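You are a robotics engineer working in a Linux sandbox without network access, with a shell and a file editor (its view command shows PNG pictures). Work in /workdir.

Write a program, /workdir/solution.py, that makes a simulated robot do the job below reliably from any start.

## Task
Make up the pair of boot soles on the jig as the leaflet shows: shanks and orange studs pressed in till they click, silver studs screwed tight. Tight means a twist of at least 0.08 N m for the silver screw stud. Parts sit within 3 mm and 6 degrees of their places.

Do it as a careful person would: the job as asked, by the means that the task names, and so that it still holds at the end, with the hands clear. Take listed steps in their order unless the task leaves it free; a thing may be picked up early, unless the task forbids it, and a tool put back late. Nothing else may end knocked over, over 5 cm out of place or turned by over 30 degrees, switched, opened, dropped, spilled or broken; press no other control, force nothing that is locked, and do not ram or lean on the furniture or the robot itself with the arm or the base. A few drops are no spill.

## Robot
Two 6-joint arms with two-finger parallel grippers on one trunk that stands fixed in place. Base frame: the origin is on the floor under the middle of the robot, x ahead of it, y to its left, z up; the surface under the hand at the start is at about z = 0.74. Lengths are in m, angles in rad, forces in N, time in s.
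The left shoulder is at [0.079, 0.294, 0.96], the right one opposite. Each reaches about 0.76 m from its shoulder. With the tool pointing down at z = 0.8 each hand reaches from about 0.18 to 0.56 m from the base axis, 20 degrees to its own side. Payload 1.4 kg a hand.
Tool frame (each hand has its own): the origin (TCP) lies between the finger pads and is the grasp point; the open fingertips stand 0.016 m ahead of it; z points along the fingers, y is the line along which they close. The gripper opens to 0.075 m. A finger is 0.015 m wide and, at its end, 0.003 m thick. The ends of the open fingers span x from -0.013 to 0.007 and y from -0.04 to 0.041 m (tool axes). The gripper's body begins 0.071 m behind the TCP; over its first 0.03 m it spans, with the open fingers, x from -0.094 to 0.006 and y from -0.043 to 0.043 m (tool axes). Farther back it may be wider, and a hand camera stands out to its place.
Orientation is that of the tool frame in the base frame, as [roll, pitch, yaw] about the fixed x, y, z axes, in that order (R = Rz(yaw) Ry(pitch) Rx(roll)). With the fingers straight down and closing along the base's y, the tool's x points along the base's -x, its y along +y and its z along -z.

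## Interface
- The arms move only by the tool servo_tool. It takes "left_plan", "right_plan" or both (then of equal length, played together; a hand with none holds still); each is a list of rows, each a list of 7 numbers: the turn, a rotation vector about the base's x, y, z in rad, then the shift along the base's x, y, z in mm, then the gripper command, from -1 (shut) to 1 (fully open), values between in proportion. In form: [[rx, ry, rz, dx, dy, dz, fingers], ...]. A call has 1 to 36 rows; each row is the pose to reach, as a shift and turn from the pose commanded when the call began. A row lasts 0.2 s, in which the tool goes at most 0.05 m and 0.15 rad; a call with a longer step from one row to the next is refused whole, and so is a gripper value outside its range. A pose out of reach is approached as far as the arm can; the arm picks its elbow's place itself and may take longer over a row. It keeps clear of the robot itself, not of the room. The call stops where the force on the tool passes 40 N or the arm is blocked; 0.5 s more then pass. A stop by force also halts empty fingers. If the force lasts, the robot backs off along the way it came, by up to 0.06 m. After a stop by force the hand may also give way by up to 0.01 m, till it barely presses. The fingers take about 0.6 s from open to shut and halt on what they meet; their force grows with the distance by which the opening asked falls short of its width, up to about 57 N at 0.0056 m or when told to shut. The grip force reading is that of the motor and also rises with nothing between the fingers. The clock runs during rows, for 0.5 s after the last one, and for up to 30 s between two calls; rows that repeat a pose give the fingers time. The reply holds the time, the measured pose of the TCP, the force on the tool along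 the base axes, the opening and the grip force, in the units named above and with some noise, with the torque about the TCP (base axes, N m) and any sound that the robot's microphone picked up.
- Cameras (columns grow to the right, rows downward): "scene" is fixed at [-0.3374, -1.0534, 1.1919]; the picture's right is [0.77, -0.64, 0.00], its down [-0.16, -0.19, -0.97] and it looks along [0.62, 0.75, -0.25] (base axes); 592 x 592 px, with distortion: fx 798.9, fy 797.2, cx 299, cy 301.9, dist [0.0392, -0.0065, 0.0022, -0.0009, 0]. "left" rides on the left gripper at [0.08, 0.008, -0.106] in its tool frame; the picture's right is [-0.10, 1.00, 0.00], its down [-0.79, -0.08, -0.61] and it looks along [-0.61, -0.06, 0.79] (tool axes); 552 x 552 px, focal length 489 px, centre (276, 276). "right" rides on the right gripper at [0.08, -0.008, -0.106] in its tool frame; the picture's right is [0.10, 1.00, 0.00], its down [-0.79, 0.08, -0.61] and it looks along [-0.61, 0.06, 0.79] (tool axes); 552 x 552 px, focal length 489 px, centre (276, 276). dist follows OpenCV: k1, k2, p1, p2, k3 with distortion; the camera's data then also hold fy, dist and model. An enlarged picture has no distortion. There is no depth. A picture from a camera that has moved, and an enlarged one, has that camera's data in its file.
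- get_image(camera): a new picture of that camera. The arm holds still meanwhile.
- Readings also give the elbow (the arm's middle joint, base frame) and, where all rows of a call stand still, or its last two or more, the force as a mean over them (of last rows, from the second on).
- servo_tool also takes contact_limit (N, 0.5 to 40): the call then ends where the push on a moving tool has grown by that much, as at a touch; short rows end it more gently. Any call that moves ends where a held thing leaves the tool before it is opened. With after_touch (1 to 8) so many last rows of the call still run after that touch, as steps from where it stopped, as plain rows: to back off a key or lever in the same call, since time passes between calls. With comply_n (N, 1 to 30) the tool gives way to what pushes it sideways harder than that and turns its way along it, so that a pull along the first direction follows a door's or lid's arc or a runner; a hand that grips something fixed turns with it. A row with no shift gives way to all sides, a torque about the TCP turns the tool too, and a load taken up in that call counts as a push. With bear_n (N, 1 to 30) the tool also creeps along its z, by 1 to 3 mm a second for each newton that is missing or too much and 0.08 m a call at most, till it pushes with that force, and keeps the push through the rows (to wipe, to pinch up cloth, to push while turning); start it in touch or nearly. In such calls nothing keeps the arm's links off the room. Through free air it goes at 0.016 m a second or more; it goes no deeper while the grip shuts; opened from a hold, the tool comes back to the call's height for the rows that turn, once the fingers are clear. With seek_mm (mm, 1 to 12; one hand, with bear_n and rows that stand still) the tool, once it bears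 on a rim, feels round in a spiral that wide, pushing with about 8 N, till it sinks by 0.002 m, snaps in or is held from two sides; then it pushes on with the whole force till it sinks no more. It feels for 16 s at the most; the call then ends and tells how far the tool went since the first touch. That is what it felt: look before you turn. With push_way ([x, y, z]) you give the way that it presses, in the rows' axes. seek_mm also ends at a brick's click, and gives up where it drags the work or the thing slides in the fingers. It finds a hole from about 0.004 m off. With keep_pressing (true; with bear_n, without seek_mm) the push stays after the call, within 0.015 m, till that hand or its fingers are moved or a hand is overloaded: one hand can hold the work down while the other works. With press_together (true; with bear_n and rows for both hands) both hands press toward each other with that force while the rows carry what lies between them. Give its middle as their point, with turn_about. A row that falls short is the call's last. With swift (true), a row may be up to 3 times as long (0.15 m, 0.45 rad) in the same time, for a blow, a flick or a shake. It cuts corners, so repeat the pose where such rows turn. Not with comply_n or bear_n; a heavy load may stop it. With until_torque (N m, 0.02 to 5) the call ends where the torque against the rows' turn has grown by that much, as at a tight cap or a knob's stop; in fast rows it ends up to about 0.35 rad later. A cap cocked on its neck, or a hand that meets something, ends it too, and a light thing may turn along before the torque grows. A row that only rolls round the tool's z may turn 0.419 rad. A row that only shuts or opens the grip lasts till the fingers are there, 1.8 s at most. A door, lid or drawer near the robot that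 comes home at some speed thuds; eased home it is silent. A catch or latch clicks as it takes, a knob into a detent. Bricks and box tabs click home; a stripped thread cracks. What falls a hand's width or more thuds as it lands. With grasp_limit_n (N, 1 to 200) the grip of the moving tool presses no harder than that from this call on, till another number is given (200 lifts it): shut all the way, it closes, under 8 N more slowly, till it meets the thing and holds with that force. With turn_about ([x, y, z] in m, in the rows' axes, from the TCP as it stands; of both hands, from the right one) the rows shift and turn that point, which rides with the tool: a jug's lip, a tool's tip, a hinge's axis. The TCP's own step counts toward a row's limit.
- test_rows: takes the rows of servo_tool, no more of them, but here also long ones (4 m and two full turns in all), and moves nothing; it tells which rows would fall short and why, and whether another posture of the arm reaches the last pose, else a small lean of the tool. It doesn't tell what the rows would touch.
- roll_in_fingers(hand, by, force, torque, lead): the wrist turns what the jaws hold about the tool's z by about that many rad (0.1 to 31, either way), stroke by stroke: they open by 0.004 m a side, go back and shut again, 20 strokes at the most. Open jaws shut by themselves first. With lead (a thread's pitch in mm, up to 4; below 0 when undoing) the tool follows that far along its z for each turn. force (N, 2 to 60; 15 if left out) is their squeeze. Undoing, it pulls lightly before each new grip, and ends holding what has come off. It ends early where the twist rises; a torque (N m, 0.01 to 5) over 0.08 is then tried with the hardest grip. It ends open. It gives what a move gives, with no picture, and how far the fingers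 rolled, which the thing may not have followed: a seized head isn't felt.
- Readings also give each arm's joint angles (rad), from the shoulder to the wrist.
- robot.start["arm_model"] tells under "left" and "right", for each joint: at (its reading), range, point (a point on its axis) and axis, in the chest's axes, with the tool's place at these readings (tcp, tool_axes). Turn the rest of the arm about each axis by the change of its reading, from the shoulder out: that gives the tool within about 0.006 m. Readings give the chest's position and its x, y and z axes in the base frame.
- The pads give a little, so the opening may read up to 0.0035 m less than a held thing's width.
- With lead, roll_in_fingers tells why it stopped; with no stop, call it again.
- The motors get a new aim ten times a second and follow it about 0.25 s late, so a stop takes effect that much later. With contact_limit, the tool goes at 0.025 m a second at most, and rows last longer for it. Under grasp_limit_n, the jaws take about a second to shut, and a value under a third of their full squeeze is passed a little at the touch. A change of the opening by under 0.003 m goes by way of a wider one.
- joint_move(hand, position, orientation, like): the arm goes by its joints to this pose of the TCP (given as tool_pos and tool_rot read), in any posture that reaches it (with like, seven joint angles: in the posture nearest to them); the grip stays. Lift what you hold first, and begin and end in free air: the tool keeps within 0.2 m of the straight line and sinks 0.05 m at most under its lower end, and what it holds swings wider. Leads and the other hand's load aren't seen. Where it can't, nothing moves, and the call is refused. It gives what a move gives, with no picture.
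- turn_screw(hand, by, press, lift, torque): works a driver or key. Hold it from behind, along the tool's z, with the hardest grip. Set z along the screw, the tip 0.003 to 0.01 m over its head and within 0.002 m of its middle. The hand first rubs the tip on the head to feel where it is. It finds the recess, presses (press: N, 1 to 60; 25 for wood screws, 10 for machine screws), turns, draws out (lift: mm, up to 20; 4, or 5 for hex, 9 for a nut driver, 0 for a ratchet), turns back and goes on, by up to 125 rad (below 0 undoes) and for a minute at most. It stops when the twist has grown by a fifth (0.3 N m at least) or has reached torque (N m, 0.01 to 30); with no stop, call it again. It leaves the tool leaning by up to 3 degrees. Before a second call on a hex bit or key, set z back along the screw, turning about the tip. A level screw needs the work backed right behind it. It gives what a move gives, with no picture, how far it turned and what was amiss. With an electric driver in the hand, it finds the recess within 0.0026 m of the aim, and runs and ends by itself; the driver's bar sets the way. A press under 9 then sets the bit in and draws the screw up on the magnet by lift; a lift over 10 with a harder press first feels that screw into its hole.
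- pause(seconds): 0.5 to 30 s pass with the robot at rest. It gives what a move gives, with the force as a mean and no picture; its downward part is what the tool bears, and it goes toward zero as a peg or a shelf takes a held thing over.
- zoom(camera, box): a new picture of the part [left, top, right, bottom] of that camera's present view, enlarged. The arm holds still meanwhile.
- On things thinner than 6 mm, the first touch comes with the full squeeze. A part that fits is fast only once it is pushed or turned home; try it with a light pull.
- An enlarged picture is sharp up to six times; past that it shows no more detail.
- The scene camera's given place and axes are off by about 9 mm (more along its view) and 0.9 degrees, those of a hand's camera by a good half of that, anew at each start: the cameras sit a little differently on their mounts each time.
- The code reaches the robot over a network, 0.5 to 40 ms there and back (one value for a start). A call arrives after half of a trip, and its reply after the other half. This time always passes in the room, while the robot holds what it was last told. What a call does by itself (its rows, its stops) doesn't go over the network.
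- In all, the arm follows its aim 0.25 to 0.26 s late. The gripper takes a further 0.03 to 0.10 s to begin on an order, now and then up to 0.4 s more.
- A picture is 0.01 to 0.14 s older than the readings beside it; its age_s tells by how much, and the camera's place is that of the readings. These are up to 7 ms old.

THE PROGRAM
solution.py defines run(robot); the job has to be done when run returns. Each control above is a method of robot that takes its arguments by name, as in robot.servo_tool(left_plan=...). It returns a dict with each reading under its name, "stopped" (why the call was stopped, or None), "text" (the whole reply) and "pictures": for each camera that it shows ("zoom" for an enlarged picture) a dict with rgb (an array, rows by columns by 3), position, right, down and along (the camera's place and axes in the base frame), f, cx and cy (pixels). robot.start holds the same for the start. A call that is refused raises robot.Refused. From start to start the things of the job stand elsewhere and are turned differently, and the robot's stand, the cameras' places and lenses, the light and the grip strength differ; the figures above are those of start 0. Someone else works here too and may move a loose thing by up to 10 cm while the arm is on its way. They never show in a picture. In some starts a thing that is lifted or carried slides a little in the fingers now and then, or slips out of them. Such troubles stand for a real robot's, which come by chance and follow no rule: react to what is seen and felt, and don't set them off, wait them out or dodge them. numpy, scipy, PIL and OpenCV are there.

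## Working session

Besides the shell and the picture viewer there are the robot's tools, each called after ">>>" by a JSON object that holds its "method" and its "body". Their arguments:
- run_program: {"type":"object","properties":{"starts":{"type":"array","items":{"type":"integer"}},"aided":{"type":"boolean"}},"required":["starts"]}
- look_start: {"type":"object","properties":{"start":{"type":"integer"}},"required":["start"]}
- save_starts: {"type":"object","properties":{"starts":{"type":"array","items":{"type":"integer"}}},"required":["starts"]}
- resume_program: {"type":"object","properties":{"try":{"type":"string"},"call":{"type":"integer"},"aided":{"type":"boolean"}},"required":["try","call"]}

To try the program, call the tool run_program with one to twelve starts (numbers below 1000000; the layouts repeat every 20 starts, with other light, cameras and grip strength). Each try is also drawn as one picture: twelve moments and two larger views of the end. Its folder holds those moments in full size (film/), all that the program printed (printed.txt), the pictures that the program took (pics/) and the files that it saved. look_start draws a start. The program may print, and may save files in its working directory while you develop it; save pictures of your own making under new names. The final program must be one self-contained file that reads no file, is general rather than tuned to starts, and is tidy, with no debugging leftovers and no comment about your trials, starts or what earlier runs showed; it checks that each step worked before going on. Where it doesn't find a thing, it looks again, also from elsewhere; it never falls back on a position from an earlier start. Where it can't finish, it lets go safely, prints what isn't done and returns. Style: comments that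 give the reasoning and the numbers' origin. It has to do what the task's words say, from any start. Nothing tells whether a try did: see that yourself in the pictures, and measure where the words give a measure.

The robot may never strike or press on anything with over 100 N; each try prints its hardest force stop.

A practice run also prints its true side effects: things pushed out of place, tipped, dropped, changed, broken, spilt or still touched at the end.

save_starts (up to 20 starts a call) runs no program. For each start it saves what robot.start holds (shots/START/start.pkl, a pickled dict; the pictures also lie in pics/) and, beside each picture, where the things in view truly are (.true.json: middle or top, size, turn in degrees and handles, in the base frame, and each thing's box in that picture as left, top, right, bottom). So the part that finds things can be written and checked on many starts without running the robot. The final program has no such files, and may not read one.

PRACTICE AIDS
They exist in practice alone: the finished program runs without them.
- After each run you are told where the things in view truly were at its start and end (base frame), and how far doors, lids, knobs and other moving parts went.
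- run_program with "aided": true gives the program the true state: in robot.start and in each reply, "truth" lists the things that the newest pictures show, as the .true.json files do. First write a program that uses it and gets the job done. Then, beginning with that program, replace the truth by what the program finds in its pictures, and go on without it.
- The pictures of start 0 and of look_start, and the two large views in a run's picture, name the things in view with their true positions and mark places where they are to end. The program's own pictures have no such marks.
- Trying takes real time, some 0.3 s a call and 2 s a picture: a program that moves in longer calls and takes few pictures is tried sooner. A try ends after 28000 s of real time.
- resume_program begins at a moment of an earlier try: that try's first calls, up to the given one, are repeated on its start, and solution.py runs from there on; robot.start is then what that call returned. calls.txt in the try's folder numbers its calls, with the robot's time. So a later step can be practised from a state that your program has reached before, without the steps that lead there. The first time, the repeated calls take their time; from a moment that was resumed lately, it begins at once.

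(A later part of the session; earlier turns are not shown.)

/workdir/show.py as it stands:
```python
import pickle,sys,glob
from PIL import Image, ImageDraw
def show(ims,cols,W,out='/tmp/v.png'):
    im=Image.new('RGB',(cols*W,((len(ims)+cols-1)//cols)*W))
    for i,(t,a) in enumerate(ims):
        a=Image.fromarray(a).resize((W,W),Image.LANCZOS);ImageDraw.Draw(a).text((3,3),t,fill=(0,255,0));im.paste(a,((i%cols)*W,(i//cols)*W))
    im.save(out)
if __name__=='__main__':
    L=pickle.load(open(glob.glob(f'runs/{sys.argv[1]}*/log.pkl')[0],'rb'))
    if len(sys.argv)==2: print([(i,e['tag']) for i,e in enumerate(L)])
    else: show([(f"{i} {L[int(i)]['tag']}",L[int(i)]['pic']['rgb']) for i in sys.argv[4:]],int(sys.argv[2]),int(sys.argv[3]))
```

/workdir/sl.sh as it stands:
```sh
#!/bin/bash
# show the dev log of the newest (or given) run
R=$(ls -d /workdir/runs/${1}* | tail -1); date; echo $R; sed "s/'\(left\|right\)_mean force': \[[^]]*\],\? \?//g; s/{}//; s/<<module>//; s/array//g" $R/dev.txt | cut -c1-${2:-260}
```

```bash
cd /workdir && cat dev/lib.py dev/fits.py dev/ck.py mont.py; df -h /workdir | tail -1; du -sh runs
```

```text
import glob,pickle,sys,json
sys.path.append('/workdir')
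for _f in sorted(glob.glob('/workdir/src/[a-y]_*.py')): exec(compile(open(_f).read(),_f,'exec'))
from show import show
np.set_printoptions(precision=3,suppress=True,linewidth=200)
def log(n): return pickle.load(open(glob.glob(f'/workdir/runs/{n}*/log.pkl')[0],'rb'))
def shot(s): return pickle.load(open(f'/workdir/shots/{s}/start.pkl','rb'))
def camT(p):
    u,_,vt=np.linalg.svd(np.array([p['right'],p['down'],p['along']]).T);return pose(p['position'],u@vt)
def rd(r,h): return pose(r[h+'_tool_pos'],Rotation.from_euler('xyz',r[h+'_tool_rot']).as_matrix())
def overlay(fit,A=None):
    v=fit.view
    if A is None: A=v.rgb.copy();A[v.hidden>0]=A[v.hidden>0]*0.7+np.array([0,40,0])
    for m,P,uv,n,_ in fit.laid():
        off,ok=m.trace(v,uv,n,2)
        for u,o,k in zip(uv,off,ok): cv2.circle(A,(int(u[0]),int(u[1])),0,(0,255,0) if k and abs(o)<1.2 else (255,0,255),2)
    return A
def lv(run,n):
    d=pickle.load(open(glob.glob(f'/workdir/runs/{run}*/v%03d.pkl'%n)[0],'rb'));v=View(d['pic'],d['camera']);hide_gripper(v,d['T'],d['opening']);v.d=d;return v
def mmdeg(g): return np.r_[g[:3]*1e3,g[3:6]/DEG,g[6:]]
def tile(ims,cols,W=None,out='/tmp/v.png'):
    ims=[cv2.resize(a,(W,W),interpolation=cv2.INTER_CUBIC) if W else a for a in ims];ims+=[ims[0]*0]*(-len(ims)%cols)
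    cv2.imwrite(out,np.vstack([np.hstack(ims[i:i+cols]) for i in range(0,len(ims),cols)])[...,::-1])
def closeup(fit,half=50,k=5,P=None):
    v=fit.view;c=v.project(fit.T,np.zeros((1,3)) if P is None else P)[0];x,y=int(c[0])-half,int(c[1])-half
    A=cv2.warpAffine(v.rgb,np.array([[k,0,-x*k+(k-1)/2],[0,k,-y*k+(k-1)/2]],float),(2*half*k,)*2,flags=cv2.INTER_CUBIC)
    for m,P,uv,n,_ in fit.laid():
        off,ok=m.trace(v,uv,n,2)
        for u,o,kk in zip(uv,off,ok): cv2.circle(A,(int((u[0]-x)*k),int((u[1]-y)*k)),1,(0,255,0) if kk and abs(o)<1.2 else (255,0,255),-1)
    return A
exec(open('/workdir/dev/lib.py').read())
import re
def fits(run):
    pic=None;out=[]
    for l in open(glob.glob(f'/workdir/runs/{run}*/dev.txt')[0]):
        m=re.match(r'#\d+ pic (\d+)',l)
        if m: pic=int(m[1])
        if l.startswith('====='): what=l
        m=re.match(r'   fit (\w+) share ([\d.]+) n (\d+) .* T \[(.*)\] \[(.*)\]',l)
        if m and pic and 'what' in dir(): out.append((what,pic,m[1],float(m[2]),pose(np.array(m[4].split(),float)*MM,rot(np.array(m[5].split(),float)*DEG))))
    return out
if __name__=='__main__':
  ims=[]
  for what,pic,who,share,T in fits('026_start8'):
    if 'orange' in what and who=='see' and len(ims)<10:
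        v=lv('026_start8',pic)
        f=Fit(v,ORANGE.marks,T,slack(1,0.2,0.1,1),search=4)
        A=closeup(f,40,5,np.array([[0,0,0.007]]));cv2.putText(A,f'{pic} {share} tilt {180-lean_of(v.d["T"])/DEG:.0f}',(5,20),0,0.6,(255,255,0),2);ims.append(A)
  tile(ims,4)
import pickle as _pk
_PARTS={p.name:p for p in [BAR,SHANK,ORANGE,SILVER,*SOLES.values()]}
def restore(run,n=None):
    class U(_pk.Unpickler):
        def persistent_load(s,i): return None if i=='rob' else _PARTS[i]
    out={};fs=sorted(glob.glob(f'/workdir/runs/{run}*/ck_{n or "*"}.pkl'),key=lambda f:int(f.split('ck_')[1][:-4]))
    for k,(w,a,j) in U(open(fs[0],'rb')).load().items():
        W=Worker.__new__(Worker);W.__dict__.update(w)
        W.arm=Arm.__new__(Arm);W.arm.__dict__.update(a);W.arm.joints=Joints.__new__(Joints);W.arm.joints.__dict__.update(j);out[k]=W
    return out
import sys
from PIL import Image, ImageDraw
def mont(files,out,cols=3,W=552):
    rows=(len(files)+cols-1)//cols
    im=Image.new('RGB',(cols*W,rows*W))
    for i,f in enumerate(files):
        a=Image.open(f).convert('RGB').resize((W,W),Image.LANCZOS)
        ImageDraw.Draw(a).text((3,3),f.split('/')[-1][:-4],fill=(0,255,0))
        im.paste(a,((i%cols)*W,(i//cols)*W))
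    im.save(out)
if __name__=='__main__':
    mont(sys.argv[3:],'/tmp/v.png',int(sys.argv[1]),int(sys.argv[2]))
/dev/vda        252G  4.6G   77G   6% /
3.0G	runs
```

```bash
cd /workdir && ./sl.sh 028_start29 230 | awk '/===== 10/,/===== 11/' | grep -v "^#.*pic" | grep -v TEXT | cut -c1-215 | head -90
```

```text
===== 10 right orange stud 05:57:24
#262 t=461.7  left go<park<use  (22, ([-311.1, 257.5, 155.9])) -> [297.4 357.4 942.4] F [0.4, -0.1, -0.4] M [0.04, 0.04, 0.0] w 0.0276 0.0   4.6s
#263 t=465.6  right go<take<once  (16, ([208.3, 65.8, -156.2])) -> [491.0 -293.7 785.4] F [-0.4, 0.4, 1.2] M [0.0, 0.03, 0.04] w 0.0329 0.1   3.4s
   fit see share 0.90 n 57 x [-0.8 0.1 -1.9 -0.0 -0.0 -0.0 -0.7 0.0] doubt [1.5 0.2 0.5 0.3 0.3 2.0] T [518.1 -285.0 750.6] [-0.0 -0.0 -18.3]
#265 t=468.1  right land<take<once  (9, ([7.6, 8.4, -23.2])) -> [498.2 -285.9 763.0] F [-1.2, -0.4, 0.2] M [0.02, 0.03, 0.03] w 0.0329 0.0   2.1s
   LAND lead [2.4 1.5 -1.6] [0.3 -0.5 -0.2] off [-0.6 -0.6 1.0] [-0.0 -0.3 0.2]
#266 t=469.2  right press<take<once  (3, ([-8.8, 0.2, -8.8])) -> [493.9 -285.0 757.8] F [-0.3, 0.5, 1.0] M [0.0, -0.03, 0.03] w 0.0329 0.0   2.4s
   PRESS (2,)  moved [-4.1 1.1 -5.4] [0.1 0.9 -0.1]
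   fit see share 0.77 n 48 x [1.5 0.4 -0.0 -0.0 -0.0 0.1 -0.5 0.0] doubt [1.2 0.1 0.2 0.3 0.3 2.0] T [519.6 -285.1 749.2] [-0.0 -0.0 -18.1]
#268 t=471.9  right land<settle<take  (10, ([10.7, 0.0, 5.3])) -> [500.7 -284.7 759.8] F [-0.6, 0.1, 0.4] M [-0.01, 0.03, 0.01] w 0.0329 0.0   2.6s
   LAND lead [2.2 1.1 -2.0] [0.3 -0.5 -0.2] off [0.5 0.7 0.6] [-0.1 0.0 0.0]
#269 t=473.4  right jaws<take<once  (3, ([0.0, 0.0, 0.0])) -> [502.4 -285.2 761.0] F [-1.8, -0.3, 0.7] M [0.0, 0.01, 0.02] w 0.0137 53.1   2.3s
#270 t=478.1  right go<enter<once  (20, ([153.6, 257.1, 32.1])) -> [655.1 -30.1 793.6] F [-1.8, -1.3, 1.3] M [-0.05, 0.03, 0.06] w 0.0136 53.1   6.2s
   fit measure share 0.86 n 49 x [0.5 -0.5 0.3 -1.7 1.1 -0.1 -0.5 -0.5] doubt [1.0 0.1 0.2 0.8 1.2 1.5] T [669.8 -23.3 782.8] [-2.1 0.7 25.2]
   fit see_jig share 0.88 n 224 x [-0.3 0.4 0.6 -0.1 0.3 -0.0 -0.0 0.1 0.0 -0.6] doubt [0.2 0.2 0.1 0.1 0.1 0.1] T [524.5 19.4 751.5] [0.1 0.0 -0.0]
#272 t=480.7  right land<enter<once  (9, ([2.0, 7.6, -14.3])) -> [658.1 -22.0 780.5] F [-1.9, -1.3, 0.5] M [-0.01, -0.01, 0.04] w 0.0136 53.2   2.9s
   LAND lead [1.8 2.6 -4.7] [0.2 0.1 -0.0] off [1.0 0.1 1.3] [0.2 -0.4 -0.0]
#273 t=482.0  right press<enter<once  (4, ([-9.5, -4.5, -17.5])) -> [656.5 -22.5 777.0] F [0.8, 0.2, 2.0] M [0.0, 0.0, 0.02] w 0.0136 53.0   3.0s
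   PRESS (2,)  moved [-1.6 0.2 -3.6] [-0.3 0.5 0.0]
   fit measure share 0.94 n 48 x [0.5 0.1 -0.1 -0.9 1.4 -0.1 -0.8 -0.5] doubt [1.1 0.1 0.2 0.9 1.2 1.5] T [671.2 -15.0 766.4] [-1.1 1.3 25.1]
   fit see_jig share 0.78 n 228 x [-0.7 -0.8 -0.1 -0.0 0.2 0.1 -0.0 -0.1 0.1 -0.7] doubt [0.1 0.1 0.1 0.1 0.1 0.1] T [523.9 18.4 751.5] [0.1 0.2 0.1]
   MISS orange stud [[-2.7, -2.9, 6.5]] lean [-1.5 0.8 -0.2] held [11.9 -0.5 17.2] tilt 50.5
#275 t=485.0  right land<enter<once  (11, ([10.0, 7.8, 16.1])) -> [658.3 -19.3 777.0] F [-8.3, -4.1, 1.1] M [-0.02, 0.07, 0.0] w 0.0136 52.7   4.4s
   LAND lead [1.9 2.8 -3.7] [0.2 -0.0 0.2] off [-0.0 -0.4 -1.6] [-0.0 0.2 -0.3]
   fit measure share 0.98 n 51 x [0.4 0.0 -0.1 -0.2 1.2 -0.1 -0.7 -0.6] doubt [1.1 0.1 0.2 0.8 1.1 1.5] T [673.1 -11.3 766.6] [-0.3 1.5 24.9]
   fit see_jig share 0.76 n 228 x [0.9 0.1 -0.1 0.1 -0.0 -0.1 -0.0 -0.0 0.1 -0.8] doubt [0.1 0.1 0.1 0.1 0.1 0.1] T [524.7 18.6 751.4] [0.2 0.1 -0.0]
#277 t=488.1  right press<enter<once  (12, ([-9.5, -4.6, -17.7])) -> [659.4 -17.8 776.4] F [-1.1, -0.7, 2.1] M [-0.02, 0.0, 0.0] w 0.0132 53.1   7.4s
   PRESS (2,) {'stir': 1.5} moved [1.6 0.9 -0.5] [0.1 -0.4 0.0]
   fit measure share 1.00 n 49 x [0.4 0.0 -0.1 -0.2 0.7 -0.0 -0.7 -0.6] doubt [1.1 0.1 0.1 0.9 1.1 1.5] T [674.2 -9.8 766.1] [-0.6 1.7 24.9]
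   fit see_jig share 0.73 n 215 x [-0.7 0.2 -0.1 -0.1 0.0 0.0 -0.0 -0.3 0.1 -0.8] doubt [0.1 0.1 0.1 0.1 0.1 0.1] T [524.0 18.8 751.3] [0.1 0.2 0.0]
   MISS orange stud [[2.1, 0.3, 6.3]] lean [-1.1 1.4 -0.4] held [12.0 -0.5 17.3] tilt 52.1
#279 t=491.0  right land<enter<once  (11, ([11.4, 5.2, 18.3])) -> [659.8 -17.0 779.1] F [-2.3, -1.2, 1.4] M [0.01, 0.05, -0.02] w 0.0132 52.8   4.0s
   LAND lead [1.6 1.9 -4.2] [0.3 -0.0 0.1] off [0.4 1.6 0.9] [-0.2 -0.0 0.1]
   fit measure share 1.00 n 54 x [0.7 0.0 -0.1 0.2 0.6 -0.0 -0.5 -0.8] doubt [1.0 0.1 0.1 0.8 1.1 1.5] T [675.1 -8.6 769.2] [0.1 0.8 25.3]
   fit see_jig share 0.76 n 224 x [0.3 -0.0 0.2 -0.0 -0.1 -0.0 -0.0 -0.1 -0.0 -0.8] doubt [0.1 0.1 0.1 0.1 0.1 0.1] T [525.1 18.6 751.5] [0.2 0.1 -0.0]
#281 t=493.8  right land<enter<once  (10, ([0.3, -1.0, -0.4])) -> [659.6 -18.6 778.4] F [-1.8, -1.3, -0.5] M [-0.03, -0.01, -0.01] w 0.0132 52.6   2.6s
   LAND lead [1.9 1.7 -4.3] [0.3 -0.2 -0.0] off [-0.5 0.3 0.1] [0.1 0.2 0.2]
   fit measure share 1.00 n 54 x [0.6 0.0 -0.1 0.5 0.5 -0.0 -0.3 -0.8] doubt [1.0 0.1 0.1 0.8 1.1 1.5] T [675.0 -10.2 768.7] [0.7 0.9 25.3]
   fit see_jig share 0.77 n 219 x [-0.7 0.3 -0.1 0.0 0.0 0.1 -0.0 0.1 0.1 -0.8] doubt [0.1 0.1 0.1 0.1 0.1 0.1] T [524.3 18.8 751.5] [0.2 0.1 0.1]
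#283 t=496.9  right press<enter<once  (12, ([-9.7, -4.7, -18.3])) -> [660.0 -18.8 775.4] F [0.3, -0.2, 1.8] M [0.02, 0.01, 0.04] w 0.0136 52.4   8.5s
   PRESS (2,) {'stir': 1.5} moved [0.3 -0.4 -3.0] [0.1 -0.1 -0.2]
   fit measure share 0.98 n 49 x [0.4 0.1 -0.1 -0.1 0.4 -0.0 -0.3 -0.7] doubt [1.1 0.1 0.1 0.8 1.1 1.5] T [675.2 -10.5 765.7] [0.5 1.1 25.1]
   fit see_jig share 0.70 n 181 x [-0.4 -0.6 -0.4 -0.1 0.1 0.0 -0.0 -0.4 0.1 -0.8] doubt [0.2 0.1 0.1 0.1 0.1 0.1] T [523.9 18.1 751.2] [0.1 0.3 0.1]
   MISS orange stud [[3.0, -0.3, 6.4]] lean [0.1 0.9 -0.2] held [12.0 -0.5 17.3] tilt 54.5
#285 t=499.8  right land<enter<once  (11, ([6.3, 3.6, 17.9])) -> [656.8 -19.4 777.3] F [-0.3, -1.2, 0.8] M [0.0, 0.05, 0.05] w 0.0136 53.0   3.8s
   LAND lead [1.7 1.6 -3.9] [0.1 -0.1 0.2] off [0.4 0.1 -0.6] [0.2 -0.0 -0.4]
   fit measure share 0.98 n 57 x [0.5 0.0 -0.1 -0.1 0.1 0.0 -0.2 -0.8] doubt [1.0 0.1 0.1 0.8 1.1 1.5] T [672.4 -11.0 767.8] [0.4 0.0 24.9]
   fit see_jig share 0.73 n 192 x [0.0 0.3 -0.1 -0.1 -0.1 -0.1 -0.0 -0.2 0.2 -0.8] doubt [0.2 0.1 0.1 0.1 0.1 0.1] T [524.4 19.1 751.3] [0.1 0.1 -0.0]
#287 t=503.0  right press<enter<once  (12, ([-9.9, -4.7, -18.4])) -> [655.6 -20.6 770.1] F [0.5, -0.1, 1.2] M [-0.01, -0.01, -0.03] w 0.0136 53.4   8.1s
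   PRESS (2,) {'stir': 1.5} moved [-1.5 -0.6 -7.3] [-0.4 0.3 -0.0]
   fit measure share 1.00 n 37 x [0.2 0.1 -0.0 0.1 -0.2 0.0 -0.4 0.0] doubt [1.1 0.2 0.1 1.0 1.1 1.5] T [670.9 -12.4 760.5] [0.2 0.2 24.9]
   fit see_jig share 0.72 n 137 x [-0.7 -1.2 -0.2 -0.0 0.1 0.3 -0.0 0.3 0.2 -0.7] doubt [0.3 0.1 0.2 0.1 0.1 0.1] T [523.7 17.7 751.2] [0.1 0.2 0.3]
   MISS orange stud [[-1.4, -0.4, 0.9]] lean [0.0 0.1 -0.6] held [12.0 -0.4 17.3] tilt 55.2
#289 t=504.7  right press<push<push_held  (5, ([-15.7, -7.5, -26.3])) -> [654.9 -20.8 768.2] F [1.2, 0.6, 3.8] M [-0.04, 0.06, -0.01] w 0.0136 53.2   6.0s
   PRESS (5,)  moved [-0.7 0.1 -1.9] [-0.1 -0.0 0.0]
#290 t=506.1  right press<push<push_held  (4, ([-14.2, -6.7, -21.0])) -> [654.7 -21.3 767.4] F [-1.7, -1.4, 6.1] M [0.0, 0.01, -0.02] w 0.0136 52.8   5.1s
   PRESS (7.5,)  moved [-0.4 -0.4 -0.8] [-0.1 0.1 0.0]
#291 t=507.9  right press<push<push_held  (4, ([-14.9, -7.1, -20.0])) -> [657.4 -20.2 770.4] F [-0.2, 0.3, 0.6] M [0.01, -0.06, 0.0] w 0.0136 53.5 stopped in row 4 (right hand): the arm was blocked; the commanded po
   PRESS (10,)  moved [2.8 -0.1 3.1] [0.3 -0.6 0.1]
#292 t=509.1  right press<push<push_held  (3, ([0.1, 2.9, 3.3])) -> [656.8 -19.2 770.4] F [1.4, 0.0, -0.6] M [0.01, 0.01, 0.02] w 0.0136 53.0   3.5s
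   PRESS (0,)  moved [-0.1 1.2 -0.0] [-0.0 0.1 0.1]
   fit measure share 0.97 n 36 x [0.2 0.0 -0.0 0.2 -0.2 0.0 -0.4 0.0] doubt [1.1 0.2 0.1 1.0 1.1 1.5] T [672.2 -11.0 760.9] [0.4 -0.3 25.1]
   fit see_jig share 0.71 n 138 x [0.5 -0.2 -0.4 -0.1 0.0 0.6 -0.0 0.2 0.3 -0.6] doubt [0.4 0.1 0.3 0.1 0.1 0.1] T [524.9 18.4 750.9] [0.1 0.1 0.5]
   MISS orange stud [[-1.4, -0.3, 1.3]] lean [0.4 -0.3 -0.6] held [12.0 -0.4 17.3] tilt 55.6
   PROUD 1.1
#294 t=510.6  right jaws<let_go<press_in  (3, ([0.0, 0.0, 0.0])) -> [655.0 -19.7 768.9] F [-0.2, 1.0, -0.3] M [0.01, -0.03, -0.03] w 0.0266 0.1   2.0s
#295 t=511.9  right go<push_on_top<persist  (3, ([-2.4, -2.5, 17.1])) -> [651.2 -21.3 781.6] F [0.1, -0.5, -1.3] M [0.02, -0.09, 0.0] w 0.0266 0.1   0.9s
#296 t=514.1  right go<push_on_top<persist  (8, ([0.1, -3.1, 2.2])) -> [652.0 -26.3 790.4] F [-3.6, -1.9, 0.3] M [0.02, -0.01, 0.04] w 0.0001 41.5   1.5s
#297 t=516.5  right land<settle<push_on_top  (9, ([4.5, 7.4, -7.2])) -> [656.4 -17.7 784.4] F [-1.8, -1.3, 1.0] M [-0.01, 0.0, 0.03] w 0.0001 40.5   1.5s
   LAND lead [4.1 1.0 2.1] [0.5 -1.1 -0.3] off [0.3 1.2 1.2] [-0.2 0.4 0.0]
#298 t=519.1  right land<settle<push_on_top  (10, ([0.2, -0.7, -0.7])) -> [655.8 -18.3 783.4] F [-1.4, -1.0, 0.7] M [-0.02, 0.02, 0.01] w 0.0001 41.1   2.0s
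   LAND lead [4.4 0.4 1.9] [0.5 -1.1 -0.4] off [-0.6 0.9 0.3] [-0.1 0.0 0.1]
#299 t=520.8  right press<push<push_on_top  (6, ([-23.8, -11.2, -42.5])) -> [657.5 -17.9 779.9] F [0.5, 0.5, 4.1] M [-0.01, -0.02, 0.01] w 0.0001 40.3  {'heard': 'snap'} 4.3s
   PRESS (5,)  moved [1.7 -0.4 -3.4] [0.2 -0.3 -0.4]
#300 t=522.6  right press<push<push_on_top  (6, ([23.8, 11.2, 42.5])) -> [657.8 -17.4 781.6] F [-4.0, -1.8, 0.2] M [0.03, -0.02, 0.0] w 0.0001 40.8   5.9s
   PRESS (0,)  moved [0.5 0.3 1.7] [0.0 0.0 -0.1]
CHECKPOINT orange stud 300
===== 11 right orange stud 05:59:27
```

```bash
cd /workdir && ./sl.sh 028_start31 230 | awk '/===== 5/,/===== 6/' | grep -v TEXT | cut -c1-215 | head -50
```

```text
===== 5 left shank 05:50:49
#135 t=252.0  right go<park<use  (23, ([-268.9, -318.0, 154.7])) -> [287.6 -360.3 942.0] F [-0.2, -0.7, 0.1] M [-0.01, 0.04, 0.02] w 0.0255 0.1   5.4s
#136 t=255.3  left go<search<locate  (13, ([149.6, -160.1, -39.3])) -> [472.4 209.6 904.8] F [0.6, -0.2, 0.5] M [0.05, 0.0, -0.03] w 0.075 0.0   2.9s
#137 pic 50 left ['search', 'locate'] 1.1s
   fit find share 1.00 n 71 x [-0.6 -0.5 -0.0 -0.0 -0.0 -2.4 -0.4 0.0 0.0] doubt [0.2 0.5 0.5 0.1 0.1 0.6] T [596.4 215.0 752.5] [0.0 -0.0 93.6]
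   fit find share 1.00 n 36 x [1.3 -0.1 0.0 0.0 0.0 -0.0 -0.2 0.0] doubt [0.3 0.2 0.5 0.1 0.1 4.9] T [499.6 234.0 752.5] [0.0 0.0 -0.0]
   fit find share 1.00 n 35 x [1.5 -0.5 0.0 0.0 0.0 -0.1 -0.1 0.0] doubt [0.3 0.2 0.5 0.1 0.1 4.8] T [502.8 184.0 752.5] [0.0 0.0 -0.1]
   fit find share 1.00 n 33 x [1.5 0.0 0.0 0.0 0.0 -0.2 -0.2 0.0] doubt [0.4 0.2 0.5 0.1 0.1 4.9] T [544.5 236.8 752.5] [0.0 0.0 -0.2]
   fit find share 1.00 n 33 x [1.7 -0.4 0.0 -0.0 0.0 -0.1 -0.2 0.0] doubt [0.4 0.2 0.5 0.1 0.1 4.9] T [547.7 186.9 752.5] [-0.0 0.0 -0.1]
   fit find share 0.86 n 105 x [-0.5 0.4 0.0 -0.0 -0.0 2.6 -0.0 0.3 0.0 0.0] doubt [0.2 0.1 0.5 0.1 0.1 1.6] T [454.5 231.3 752.5] [-0.0 -0.0 2.6]
   fit find share 0.72 n 87 x [-0.3 0.5 -0.0 -0.0 -0.0 2.2 -0.2 -0.0 0.1 -0.0] doubt [0.2 0.1 0.5 0.1 0.1 1.7] T [457.4 181.5 752.5] [-0.0 -0.0 2.2]
   fit find share 0.42 n 32 x [-2.3 3.5 -0.1 0.0 -0.0 3.4 0.0 -0.0 0.0 0.0] doubt [0.4 0.8 0.5 0.1 0.1 4.1] T [616.2 -6.6 752.4] [0.0 -0.0 39.4]
#138 t=261.4  left go<take<once  (23, ([140.7, 19.5, -99.0])) -> [610.3 229.0 804.5] F [-3.1, 0.3, -0.2] M [0.03, 0.0, 0.02] w 0.0258 0.2   5.3s
#139 pic 51 left ['take', 'once'] 1.5s
   fit see share 1.00 n 97 x [1.5 5.0 -0.6 -0.0 0.2 -0.2 0.2 0.0 0.0] doubt [0.9 0.1 0.8 0.3 0.3 0.2] T [601.5 213.8 751.9] [0.1 0.2 -86.7]
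#140 t=263.8  left land<take<once  (9, ([13.3, -11.5, -22.7])) -> [625.5 218.4 780.2] F [-6.3, 0.6, 0.6] M [0.03, -0.02, -0.03] w 0.0258 0.0   2.5s
   LAND lead [1.9 -2.6 -0.9] [-0.2 -0.1 -0.2] off [1.9 1.3 -1.6] [-0.0 0.1 -0.0]
#141 t=264.9  left press<take<once  (3, ([-5.6, 1.4, -9.9])) -> [628.7 218.0 782.0] F [-9.5, 1.3, 0.6] M [-0.02, -0.04, -0.01] w 0.0258 0.1   2.1s
   PRESS (2,)  moved [3.3 0.1 1.6] [0.0 -0.5 -0.3]
#142 pic 52 left ['take', 'once'] 0.9s
   fit see share 0.98 n 114 x [0.7 9.1 -0.1 0.0 0.3 0.1 0.5 0.0 0.0] doubt [0.3 0.1 0.2 0.3 0.2 0.2] T [610.7 213.7 754.9] [0.4 0.5 -86.6]
PRINT Trying again: the shank is no longer where it was seen.
#143 t=266.6  left go<search<locate  (5, ([7.5, 1.7, 34.0])) -> [627.2 219.8 804.2] F [-6.4, 0.6, 0.3] M [-0.01, -0.06, -0.02] w 0.0258 0.1   2.6s
#144 t=272.0  left go<search<locate  (24, ([-155.9, -11.1, 97.5])) -> [472.8 207.3 904.7] F [-0.3, 0.6, 0.3] M [-0.02, 0.03, 0.02] w 0.0751 0.2   4.6s
#145 pic 53 left ['search', 'locate'] 1.1s
   fit find share 1.00 n 71 x [-0.4 -0.6 -0.1 -0.0 0.0 3.4 -0.4 0.0 0.0] doubt [0.2 0.5 0.5 0.1 0.1 0.6] T [595.7 215.1 752.4] [-0.0 0.0 93.4]
   fit find share 1.00 n 36 x [1.2 -0.1 0.0 -0.0 0.0 -0.2 -0.2 0.0] doubt [0.3 0.2 0.5 0.1 0.1 4.9] T [499.5 234.2 752.5] [-0.0 0.0 -0.2]
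   fit find share 1.00 n 35 x [1.5 -0.5 0.0 -0.0 0.0 0.1 -0.1 0.0] doubt [0.3 0.2 0.5 0.1 0.1 4.9] T [502.6 184.3 752.5] [-0.0 0.0 0.1]
   fit find share 1.00 n 33 x [1.6 0.1 0.0 0.0 0.0 -0.2 -0.2 0.0] doubt [0.4 0.2 0.5 0.1 0.1 4.9] T [544.3 237.0 752.5] [0.0 0.0 -0.2]
   fit find share 1.00 n 33 x [1.6 -0.4 0.0 -0.0 0.0 -0.1 -0.2 0.0] doubt [0.4 0.2 0.5 0.1 0.1 4.9] T [547.4 187.0 752.5] [-0.0 0.0 -0.1]
   fit find share 0.87 n 106 x [-0.5 0.6 0.1 -0.0 -0.0 -2.7 -0.0 0.3 0.0 0.1] doubt [0.2 0.1 0.5 0.1 0.1 1.5] T [454.4 231.5 752.6] [-0.0 -0.0 3.3]
   fit find share 0.73 n 88 x [-0.3 0.5 -0.0 -0.0 -0.0 2.4 -0.2 0.0 0.1 -0.1] doubt [0.2 0.1 0.5 0.1 0.1 1.7] T [457.2 181.7 752.5] [-0.0 -0.0 2.4]
   fit find share 0.39 n 32 x [-0.5 1.8 -0.0 -0.0 -0.0 2.2 0.0 0.0 -0.0 0.1] doubt [0.4 0.7 0.5 0.1 0.1 4.2] T [614.1 -6.4 752.5] [-0.0 -0.0 32.2]
#146 t=278.1  left go<take<once  (23, ([140.1, 19.5, -99.0])) -> [612.2 228.1 804.2] F [-1.7, 0.4, -0.4] M [-0.02, 0.02, -0.01] w 0.0253 0.0   5.4s
#147 pic 54 left ['take', 'once'] 1.4s
   fit see share 1.00 n 100 x [1.7 5.3 -0.7 -0.1 0.3 -0.2 0.4 0.0 0.0] doubt [0.9 0.1 0.8 0.3 0.3 0.2] T [601.1 213.7 751.8] [0.1 0.3 -86.8]
#148 t=280.6  left land<take<once  (9, ([10.9, -10.8, -22.5])) -> [625.4 217.5 783.3] F [-3.2, 1.2, 0.2] M [-0.02, -0.05, -0.03] w 0.0253 0.0   2.3s
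   LAND lead [-1.0 -1.7 -2.3] [-0.1 0.5 -0.1] off [2.3 0.6 1.4] [-0.1 -0.5 0.2]
#149 t=281.7  left press<take<once  (3, ([-5.8, 1.4, -9.9])) -> [623.4 217.6 779.2] F [6.1, 0.3, 4.2] M [-0.02, 0.06, -0.03] w 0.0255 0.4   2.2s
   PRESS (2,)  moved [-2.0 -0.2 -3.9] [0.1 0.7 0.0]
#150 pic 55 left ['take', 'once'] 1.0s
   fit see share 0.99 n 116 x [-0.1 4.1 -0.1 0.0 0.4 0.2 0.4 0.0 0.0] doubt [0.3 0.1 0.2 0.3 0.2 0.1] T [605.2 214.0 752.4] [0.4 0.6 -86.6]
#151 t=284.4  left land<settle<take  (10, ([8.3, -1.2, 8.2])) -> [627.6 217.6 780.5] F [-3.8, 0.1, 0.4] M [-0.03, -0.02, 0.02] w 0.0253 0.0   4.1s
   LAND lead [-1.4 -1.7 -2.1] [-0.0 0.5 -0.0] off [0.6 0.1 -0.3] [-0.1 -0.0 -0.1]
#152 t=285.7  left jaws<take<once  (3, ([0.0, 0.0, 0.0])) -> [630.3 217.1 781.2] F [-3.6, 0.5, -0.2] M [0.01, -0.06, -0.01] w 0.0125 58.3   1.7s
#153 t=291.9  left go<enter<once  (27, ([-72.5, -154.1, 33.2])) -> [552.1 65.8 812.6] F [-1.3, 0.4, 0.7] M [0.0, 0.0, -0.02] w 0.0125 58.0   7.8s
#154 pic 56 left ['see_work', 'enter'] 0.9s
   fit measure share 0.92 n 60 x [0.4 -0.1 0.8 2.8 0.6 0.5 -0.1 0.3 0.0] doubt [0.9 0.2 0.6 1.0 0.4 0.5] T [534.6 78.7 780.6] [2.8 0.7 0.7]
   fit see_jig share 0.97 n 211 x [-0.8 -0.3 0.6 0.2 -0.1 -0.0 -0.0 0.4 0.6 -0.4] doubt [0.4 0.1 0.3 0.1 0.1 0.1] T [487.5 9.2 751.3] [0.0 -0.2 0.2]
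#155 t=294.4  left land<enter<once  (9, ([1.4, -6.9, -10.4])) -> [554.9 58.1 803.9] F [-1.7, 1.5, -0.6] M [0.0, -0.02, -0.01] w 0.0125 58.3   3.1s
```

```bash
cd /workdir && for s in 26 29 30 31 32 33; do echo == $s; ./sl.sh 028_start$s 230 | awk '/^=====/{name=$3" "$4} /press<take/{getline; p=$0; getline; getline; print name, p, $0}' | sed 's/PRESS (2,)//; s/doubt.*T \[/T [/; s/fit see//' | cut -c1-200; done
```

```text
== 26
right clamp      moved [-0.4 -0.6 -1.9] [0.1 0.2 -0.2]     share 0.81 n 186 x [0.3 -0.6 -0.1 0.0 -0.0 -0.1 -0.4 0.7] T [662.9 -311.7 752.9] [-0.2 -0.3 -88.3]
right clamp      moved [-1.2 0.2 -4.0] [-0.0 0.1 -0.2]     share 0.73 n 191 x [0.5 -0.5 -0.3 0.1 -0.1 0.0 -0.1 0.7] T [666.6 -315.8 752.7] [-0.2 -0.5 -72.5]
right shank      moved [-0.3 0.2 -0.2] [-0.3 0.0 -0.0]     share 0.76 n 89 x [-1.9 -0.1 -0.0 0.0 -0.0 0.4 -1.0 0.0 0.0] T [602.9 -302.7 753.0] [0.2 0.1 -87.3]
left shank      moved [-0.7 0.2 -0.9] [0.1 -0.0 -0.1]     share 0.92 n 116 x [-2.7 -0.8 -0.1 0.0 0.4 0.1 0.1 0.0 0.0] T [615.1 213.1 752.7] [0.5 0.6 -90.0]
left orange      moved [-1.0 -0.1 -2.9] [0.1 0.2 0.3]     share 1.00 n 66 x [-0.3 0.2 -0.1 -0.0 -0.1 -0.1 -0.7 0.0] T [517.9 238.7 751.1] [-0.0 -0.1 -24.1]
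left orange      moved [-0.7 1.4 -2.0] [0.3 0.3 0.2]     share 1.00 n 68 x [-0.7 1.8 -0.0 -0.0 -0.0 -0.2 -0.7 0.0] T [518.1 190.1 750.9] [-0.0 -0.0 -24.3]
left orange      moved [-2.1 0.5 -4.9] [0.2 0.6 0.0]     share 1.00 n 66 x [-0.4 0.0 -0.0 0.0 -0.0 -0.2 -0.7 0.0] T [563.0 188.6 751.8] [0.0 -0.0 -12.3]
left orange      moved [-3.6 0.1 -5.3] [0.4 0.9 0.3]     share 1.00 n 66 x [-0.4 0.6 -0.0 0.0 -0.0 -0.1 -0.6 0.0] T [563.3 238.7 751.6] [0.0 -0.0 -11.9]
== 29
right clamp      moved [-0.7 0.1 -3.6] [-0.0 0.3 -0.1]     share 0.64 n 159 x [0.5 0.3 -0.2 0.0 0.1 0.5 -0.1 0.2] T [678.9 -312.8 752.7] [-0.0 -0.1 -86.9]
right clamp      moved [-0.7 -0.3 -3.7] [0.1 0.1 0.0]     share 0.70 n 193 x [0.5 0.2 -0.3 0.1 0.1 0.1 -0.2 0.5] T [685.7 -317.1 752.4] [-0.1 -0.5 -63.7]
right shank      moved [-1.5 0.4 -4.6] [-0.1 0.4 0.0]     share 0.77 n 95 x [-1.3 0.6 -0.0 0.1 -0.0 0.3 -1.1 0.0 0.0] T [619.0 -304.9 753.0] [0.1 0.1 -86.8]
left shank      moved [-0.8 0.5 -1.4] [0.0 0.2 0.0]     share 0.99 n 142 x [-2.6 -0.4 -0.1 0.1 0.4 0.0 0.0 0.0 0.0] T [615.7 225.8 752.6] [0.6 0.5 -91.6]
left orange      moved [-2.0 0.3 -3.6] [0.2 0.8 0.1]     share 1.00 n 71 x [0.1 -0.3 -0.0 -0.0 -0.0 -0.1 -0.4 0.0] T [518.2 203.2 751.1] [-0.0 -0.0 -24.1]
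left orange      moved [-1.5 0.1 -4.1] [0.3 0.6 0.2]     share 1.00 n 72 x [0.4 0.3 -0.0 -0.0 -0.0 -0.1 -0.4 0.0] T [520.1 253.3 751.3] [-0.1 -0.0 -24.1]
left orange      moved [-1.2 -0.1 -2.1] [0.0 0.4 -0.0]     share 1.00 n 72 x [0.3 -0.1 -0.0 -0.0 -0.0 -0.2 -0.5 0.0] T [563.9 201.6 751.7] [-0.0 -0.0 -12.5]
left orange      moved [-1.6 -0.7 -4.0] [0.1 0.3 -0.1]     share 1.00 n 72 x [-0.0 -0.3 -0.0 -0.0 -0.0 -0.1 -0.5 0.0] T [565.1 251.5 752.0] [0.0 -0.0 -12.5]
right orange      moved [-4.1 1.1 -5.4] [0.1 0.9 -0.1]     share 0.77 n 48 x [1.5 0.4 -0.0 -0.0 -0.0 0.1 -0.5 0.0] T [519.6 -285.1 749.2] [-0.0 -0.0 -18.1]
right orange    TEXT ['stops so far: 1'] #306 pic 104 right ['take', 'once'] 1.2s
right orange    TEXT ['stops so far: 1'] #328 pic 111 right ['take', 'once'] 1.2s
right orange    TEXT ['stops so far: 1'] #354 pic 120 right ['take', 'once'] 1.1s
== 30
right clamp      moved [-1.6 0.4 -4.1] [0.1 0.5 -0.1]     share 0.79 n 184 x [-0.4 0.2 -0.3 -0.0 0.1 0.1 -0.8 0.2] T [640.8 -311.3 751.6] [-0.1 -0.2 -88.6]
right shank      moved [-1.6 -0.0 -4.7] [-0.0 0.3 -0.0]     share 0.76 n 100 x [-0.6 0.0 -0.0 0.1 -0.0 0.1 -1.2 0.0 0.0] T [580.2 -303.0 751.7] [0.1 0.0 -88.3]
left shank      moved [-1.4 -0.1 -2.7] [0.2 0.5 0.3]     share 0.99 n 134 x [-1.5 1.0 -0.1 0.0 0.4 0.1 0.3 0.0 0.0] T [598.7 243.3 752.0] [0.5 0.5 -87.2]
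left orange      moved [-2.8 0.4 -4.1] [0.5 0.6 0.3]     share 1.00 n 67 x [-0.5 -0.2 -0.0 -0.0 -0.0 0.0 -0.3 0.0] T [497.4 264.5 751.6] [-0.0 -0.0 -17.9]
left orange      moved [-2.6 0.1 -3.0] [0.2 0.7 0.3]     share 1.00 n 67 x [-0.7 0.7 -0.0 -0.0 -0.0 0.0 -0.3 0.0] T [499.8 215.3 751.7] [-0.0 -0.0 -17.8]
left orange      moved [-2.9 -0.5 -4.3] [0.1 0.5 0.3]     share 1.00 n 66 x [-0.2 0.1 -0.0 -0.0 -0.0 0.1 -0.3 0.0] T [543.0 266.5 751.6] [-0.0 -0.0 -11.7]
left orange      moved [-2.8 -0.4 -4.0] [0.1 0.6 0.3]     share 1.00 n 67 x [-0.1 0.1 -0.0 0.0 -0.0 0.1 -0.4 0.0] T [545.3 216.5 751.7] [0.0 -0.0 -11.7]
right orange      moved [-3.6 -0.2 -4.4] [-0.2 1.0 -0.3]     share 0.94 n 64 x [-1.1 -0.6 -0.1 0.0 -0.1 0.1 -0.8 0.0] T [481.9 -282.3 751.1] [0.1 -0.0 24.1]
right orange      moved [-2.3 1.4 -2.8] [-0.1 0.6 0.0]     share 0.84 n 57 x [-0.3 0.5 -0.0 0.0 -0.0 -0.1 -0.8 0.0] T [483.7 -330.9 751.3] [-0.0 -0.0 -18.2]
right orange      moved [-1.8 0.0 -3.7] [-0.2 0.8 -0.5]     share 1.00 n 67 x [-0.1 -0.4 -0.0 0.0 -0.0 0.1 -0.6 0.0] T [527.2 -280.4 751.3] [0.0 -0.0 12.0]
right orange      moved [-2.0 -0.0 -3.1] [0.0 0.6 -0.3]     share 1.00 n 68 x [-0.2 0.0 -0.0 -0.0 -0.0 0.3 -0.7 0.0] T [528.9 -330.0 751.4] [-0.0 -0.0 -11.8]
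== 31
right clamp      moved [0.6 -0.1 -1.4] [0.1 0.0 -0.5]     share 0.73 n 172 x [0.7 -0.4 -0.1 -0.0 -0.1 -0.1 -0.2 0.7] T [680.4 -307.2 752.2] [-0.1 -0.1 -89.9]
right clamp      moved [-2.1 -1.7 -3.3] [-0.0 0.2 -0.2]     share 0.71 n 176 x [1.5 -1.1 -0.2 0.0 0.0 -0.1 -0.1 0.8] T [682.5 -308.4 751.6] [-0.2 -0.3 -74.3]
right shank      moved [-1.4 -0.6 -4.0] [-0.1 0.3 -0.5]     share 0.98 n 122 x [-1.7 0.5 -0.1 -0.1 0.4 0.1 -0.5 0.0 0.0] T [619.7 -297.8 752.6] [-0.5 0.4 90.2]
left shank      moved [3.3 0.1 1.6] [0.0 -0.5 -0.3]     share 0.98 n 114 x [0.7 9.1 -0.1 0.0 0.3 0.1 0.5 0.0 0.0] T [610.7 213.7 754.9] [0.4 0.5 -86.6]
left shank      moved [-2.0 -0.2 -3.9] [0.1 0.7 0.0]     share 0.99 n 116 x [-0.1 4.1 -0.1 0.0 0.4 0.2 0.4 0.0 0.0] T [605.2 214.0 752.4] [0.4 0.6 -86.6]
left orange      moved [-1.9 -0.4 -2.8] [-0.2 0.4 0.4]     share 1.00 n 62 x [-1.0 -0.1 -0.0 -0.0 -0.0 -0.2 -0.3 0.0] T [497.3 235.2 751.0] [-0.0 -0.0 -18.3]
left orange      moved [-4.0 0.6 -4.4] [0.2 0.8 0.3]     share 1.00 n 62 x [-0.7 0.3 -0.0 -0.0 -0.0 -0.2 -0.3 0.0] T [500.6 185.6 751.0] [-0.0 -0.0 -18.2]
left orange      moved [-0.4 -0.4 -0.9] [-0.0 0.2 -0.0]     share 1.00 n 63 x [-0.1 0.1 -0.0 -0.0 -0.0 -0.1 -0.4 0.0] T [543.5 237.2 751.4] [-0.0 -0.0 -6.3]
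left orange      moved [0.2 -0.2 -0.7] [0.0 -0.0 -0.0]     share 1.00 n 61 x [-0.0 -0.0 -0.0 -0.0 -0.0 -0.1 -0.3 0.0] T [546.2 187.0 750.7] [0.0 -0.0 -12.3]
right orange      moved [-1.2 0.3 -3.0] [-0.1 0.6 -0.5]     share 0.84 n 54 x [0.4 -0.4 -0.1 0.0 -0.0 0.0 -0.7 0.0] T [522.9 -273.0 750.1] [0.0 -0.0 23.5]
right orange    TEXT ['stops so far: 1'] #344 pic 121 right ['take', 'once'] 1.0s
right orange    TEXT ['stops so far: 1'] #364 pic 127 right ['take', 'once'] 1.0s
right orange    TEXT ['stops so far: 1'] #398 pic 140 right ['take', 'once'] 1.4s
== 32
right clamp      moved [-0.6 -0.7 -1.9] [-0.3 0.2 -0.3]     share 0.61 n 163 x [-0.9 0.5 -0.3 -0.0 0.1 -0.1 0.0 0.5] T [668.8 -323.8 752.6] [0.2 -0.2 86.0]
right clamp      moved [-0.1 -0.7 -2.6] [-0.1 0.7 -0.3]     share 0.64 n 182 x [-0.8 0.5 -0.4 -0.0 0.0 -0.1 -0.2 0.5] T [671.5 -320.0 752.7] [0.1 -0.4 69.2]
right shank      moved [-1.5 -0.5 -3.2] [-0.4 0.7 -0.4]     share 0.92 n 110 x [-1.4 0.4 -0.1 -0.0 0.3 0.0 -0.3 0.0 0.0] T [609.3 -310.9 753.1] [-0.4 0.3 85.6]
left shank      moved [-2.1 1.0 -5.4] [0.3 0.9 0.1]     share 0.95 n 127 x [-1.0 3.3 -0.1 0.0 0.4 0.1 0.1 0.0 0.0] T [593.2 212.5 750.6] [0.5 0.4 -89.2]
left orange      moved [-1.0 -0.1 -2.0] [-0.2 0.3 0.2]     share 1.00 n 71 x [-2.0 -0.1 -0.0 -0.0 -0.0 -0.4 -0.5 0.0] T [486.5 237.0 751.9] [-0.1 -0.0 -24.4]
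left orange      moved [0.0 -0.2 -0.5] [0.1 0.2 -0.0]     share 1.00 n 69 x [-1.9 0.2 -0.0 0.0 -0.0 0.1 -0.6 0.0] T [486.5 186.7 751.8] [-0.0 -0.0 -23.9]
left orange      moved [0.0 0.2 -0.8] [-0.1 0.2 -0.0]     share 1.00 n 65 x [4.4 0.4 0.0 -0.0 0.0 0.1 -0.5 0.0] T [531.4 236.8 750.9] [-0.0 -0.0 -11.7]
left orange      moved [0.3 -0.5 -0.4] [0.2 0.1 0.0]     share 1.00 n 69 x [-0.9 -0.3 -0.0 -0.0 -0.0 0.0 -0.6 0.0] T [532.2 186.3 751.2] [-0.0 -0.0 -12.1]
right orange      moved [-2.7 -0.6 -4.5] [-0.2 0.8 -0.5]     share 1.00 n 64 x [-0.2 -0.3 -0.1 0.0 0.0 0.1 -0.7 0.0] T [509.8 -328.9 750.6] [0.0 0.0 18.2]
right orange      moved [-2.3 -0.6 -4.1] [-0.1 0.8 -0.2]     share 0.89 n 57 x [0.1 -0.2 -0.0 0.0 -0.0 0.0 -0.6 0.0] T [513.8 -278.6 750.7] [0.1 -0.0 17.8]
right orange      moved [-2.0 -0.2 -3.3] [-0.0 0.5 -0.1]     share 0.98 n 64 x [0.2 -0.4 -0.0 0.0 -0.0 -0.0 -0.4 0.0] T [555.4 -331.9 751.4] [0.0 -0.1 6.2]
right orange      moved [-1.9 -1.0 -3.8] [0.0 0.4 -0.3]     share 1.00 n 65 x [0.2 -1.2 -0.0 0.0 -0.0 -0.1 -0.3 0.0] T [559.3 -282.8 751.5] [0.0 -0.0 6.0]
== 33
right clamp      moved [0.9 -0.8 -3.1] [-0.2 0.2 0.0]     share 0.58 n 157 x [-0.5 1.2 -0.4 0.0 0.1 0.1 -0.5 1.0] T [658.5 -329.3 752.2] [0.2 -0.3 84.7]
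right shank      moved [-0.0 -0.1 -2.5] [-0.2 -0.1 -0.2]     share 0.86 n 109 x [-2.0 0.3 -0.1 -0.1 0.4 -0.0 -0.8 0.0 0.0] T [599.1 -315.3 752.9] [-0.6 0.5 84.2]
left shank      moved [-1.2 0.2 -3.3] [0.1 0.5 0.4]     share 0.93 n 124 x [-1.8 0.9 -0.1 0.0 0.3 0.1 -0.0 0.0 0.0] T [606.9 233.1 752.3] [0.5 0.5 -85.6]
left orange      moved [-2.5 0.2 -3.6] [0.2 0.8 0.1]     share 1.00 n 70 x [-0.7 0.0 -0.0 -0.0 -0.0 0.0 -0.4 0.0] T [504.7 251.7 751.9] [-0.0 -0.0 -18.2]
left orange      moved [-2.9 0.8 -3.6] [0.1 0.6 0.2]     share 1.00 n 69 x [-1.5 0.7 -0.0 -0.0 -0.0 0.0 -0.6 0.0] T [508.0 202.9 751.9] [-0.0 -0.0 -17.7]
left orange      moved [-2.0 -0.7 -4.1] [0.0 0.5 0.2]     share 1.00 n 69 x [-0.5 -0.3 -0.0 -0.0 -0.0 -0.0 -0.5 0.0] T [550.2 254.5 751.9] [-0.0 -0.0 -6.3]
left orange      moved [-1.4 -0.2 -3.4] [0.1 0.3 0.4]     share 1.00 n 70 x [-1.0 -0.4 -0.0 0.0 -0.0 -0.0 -0.5 0.0] T [553.4 204.8 751.5] [0.0 -0.0 -12.0]
right orange      moved [-1.2 0.0 -2.4] [0.1 0.5 -0.2]     share 0.93 n 62 x [-1.8 0.2 -0.1 0.0 -0.0 0.1 -1.2 0.0] T [499.0 -330.7 751.8] [0.1 -0.1 17.6]
right orange    TEXT ['stops so far: 1'] #297 pic 105 right ['take', 'once'] 1.2s
right orange    TEXT ['stops so far: 1'] #327 pic 116 right ['take', 'once'] 1.0s
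right orange    TEXT ['stops so far: 1'] #361 pic 129 right ['take', 'once'] 1.2s
```

```bash
cd /workdir && python3 mont.py 2 552 runs/028_start31/o051.jpg runs/028_start31/o052.jpg runs/028_start31/o054.jpg runs/028_start31/o055.jpg
```

```text
(no output)
```

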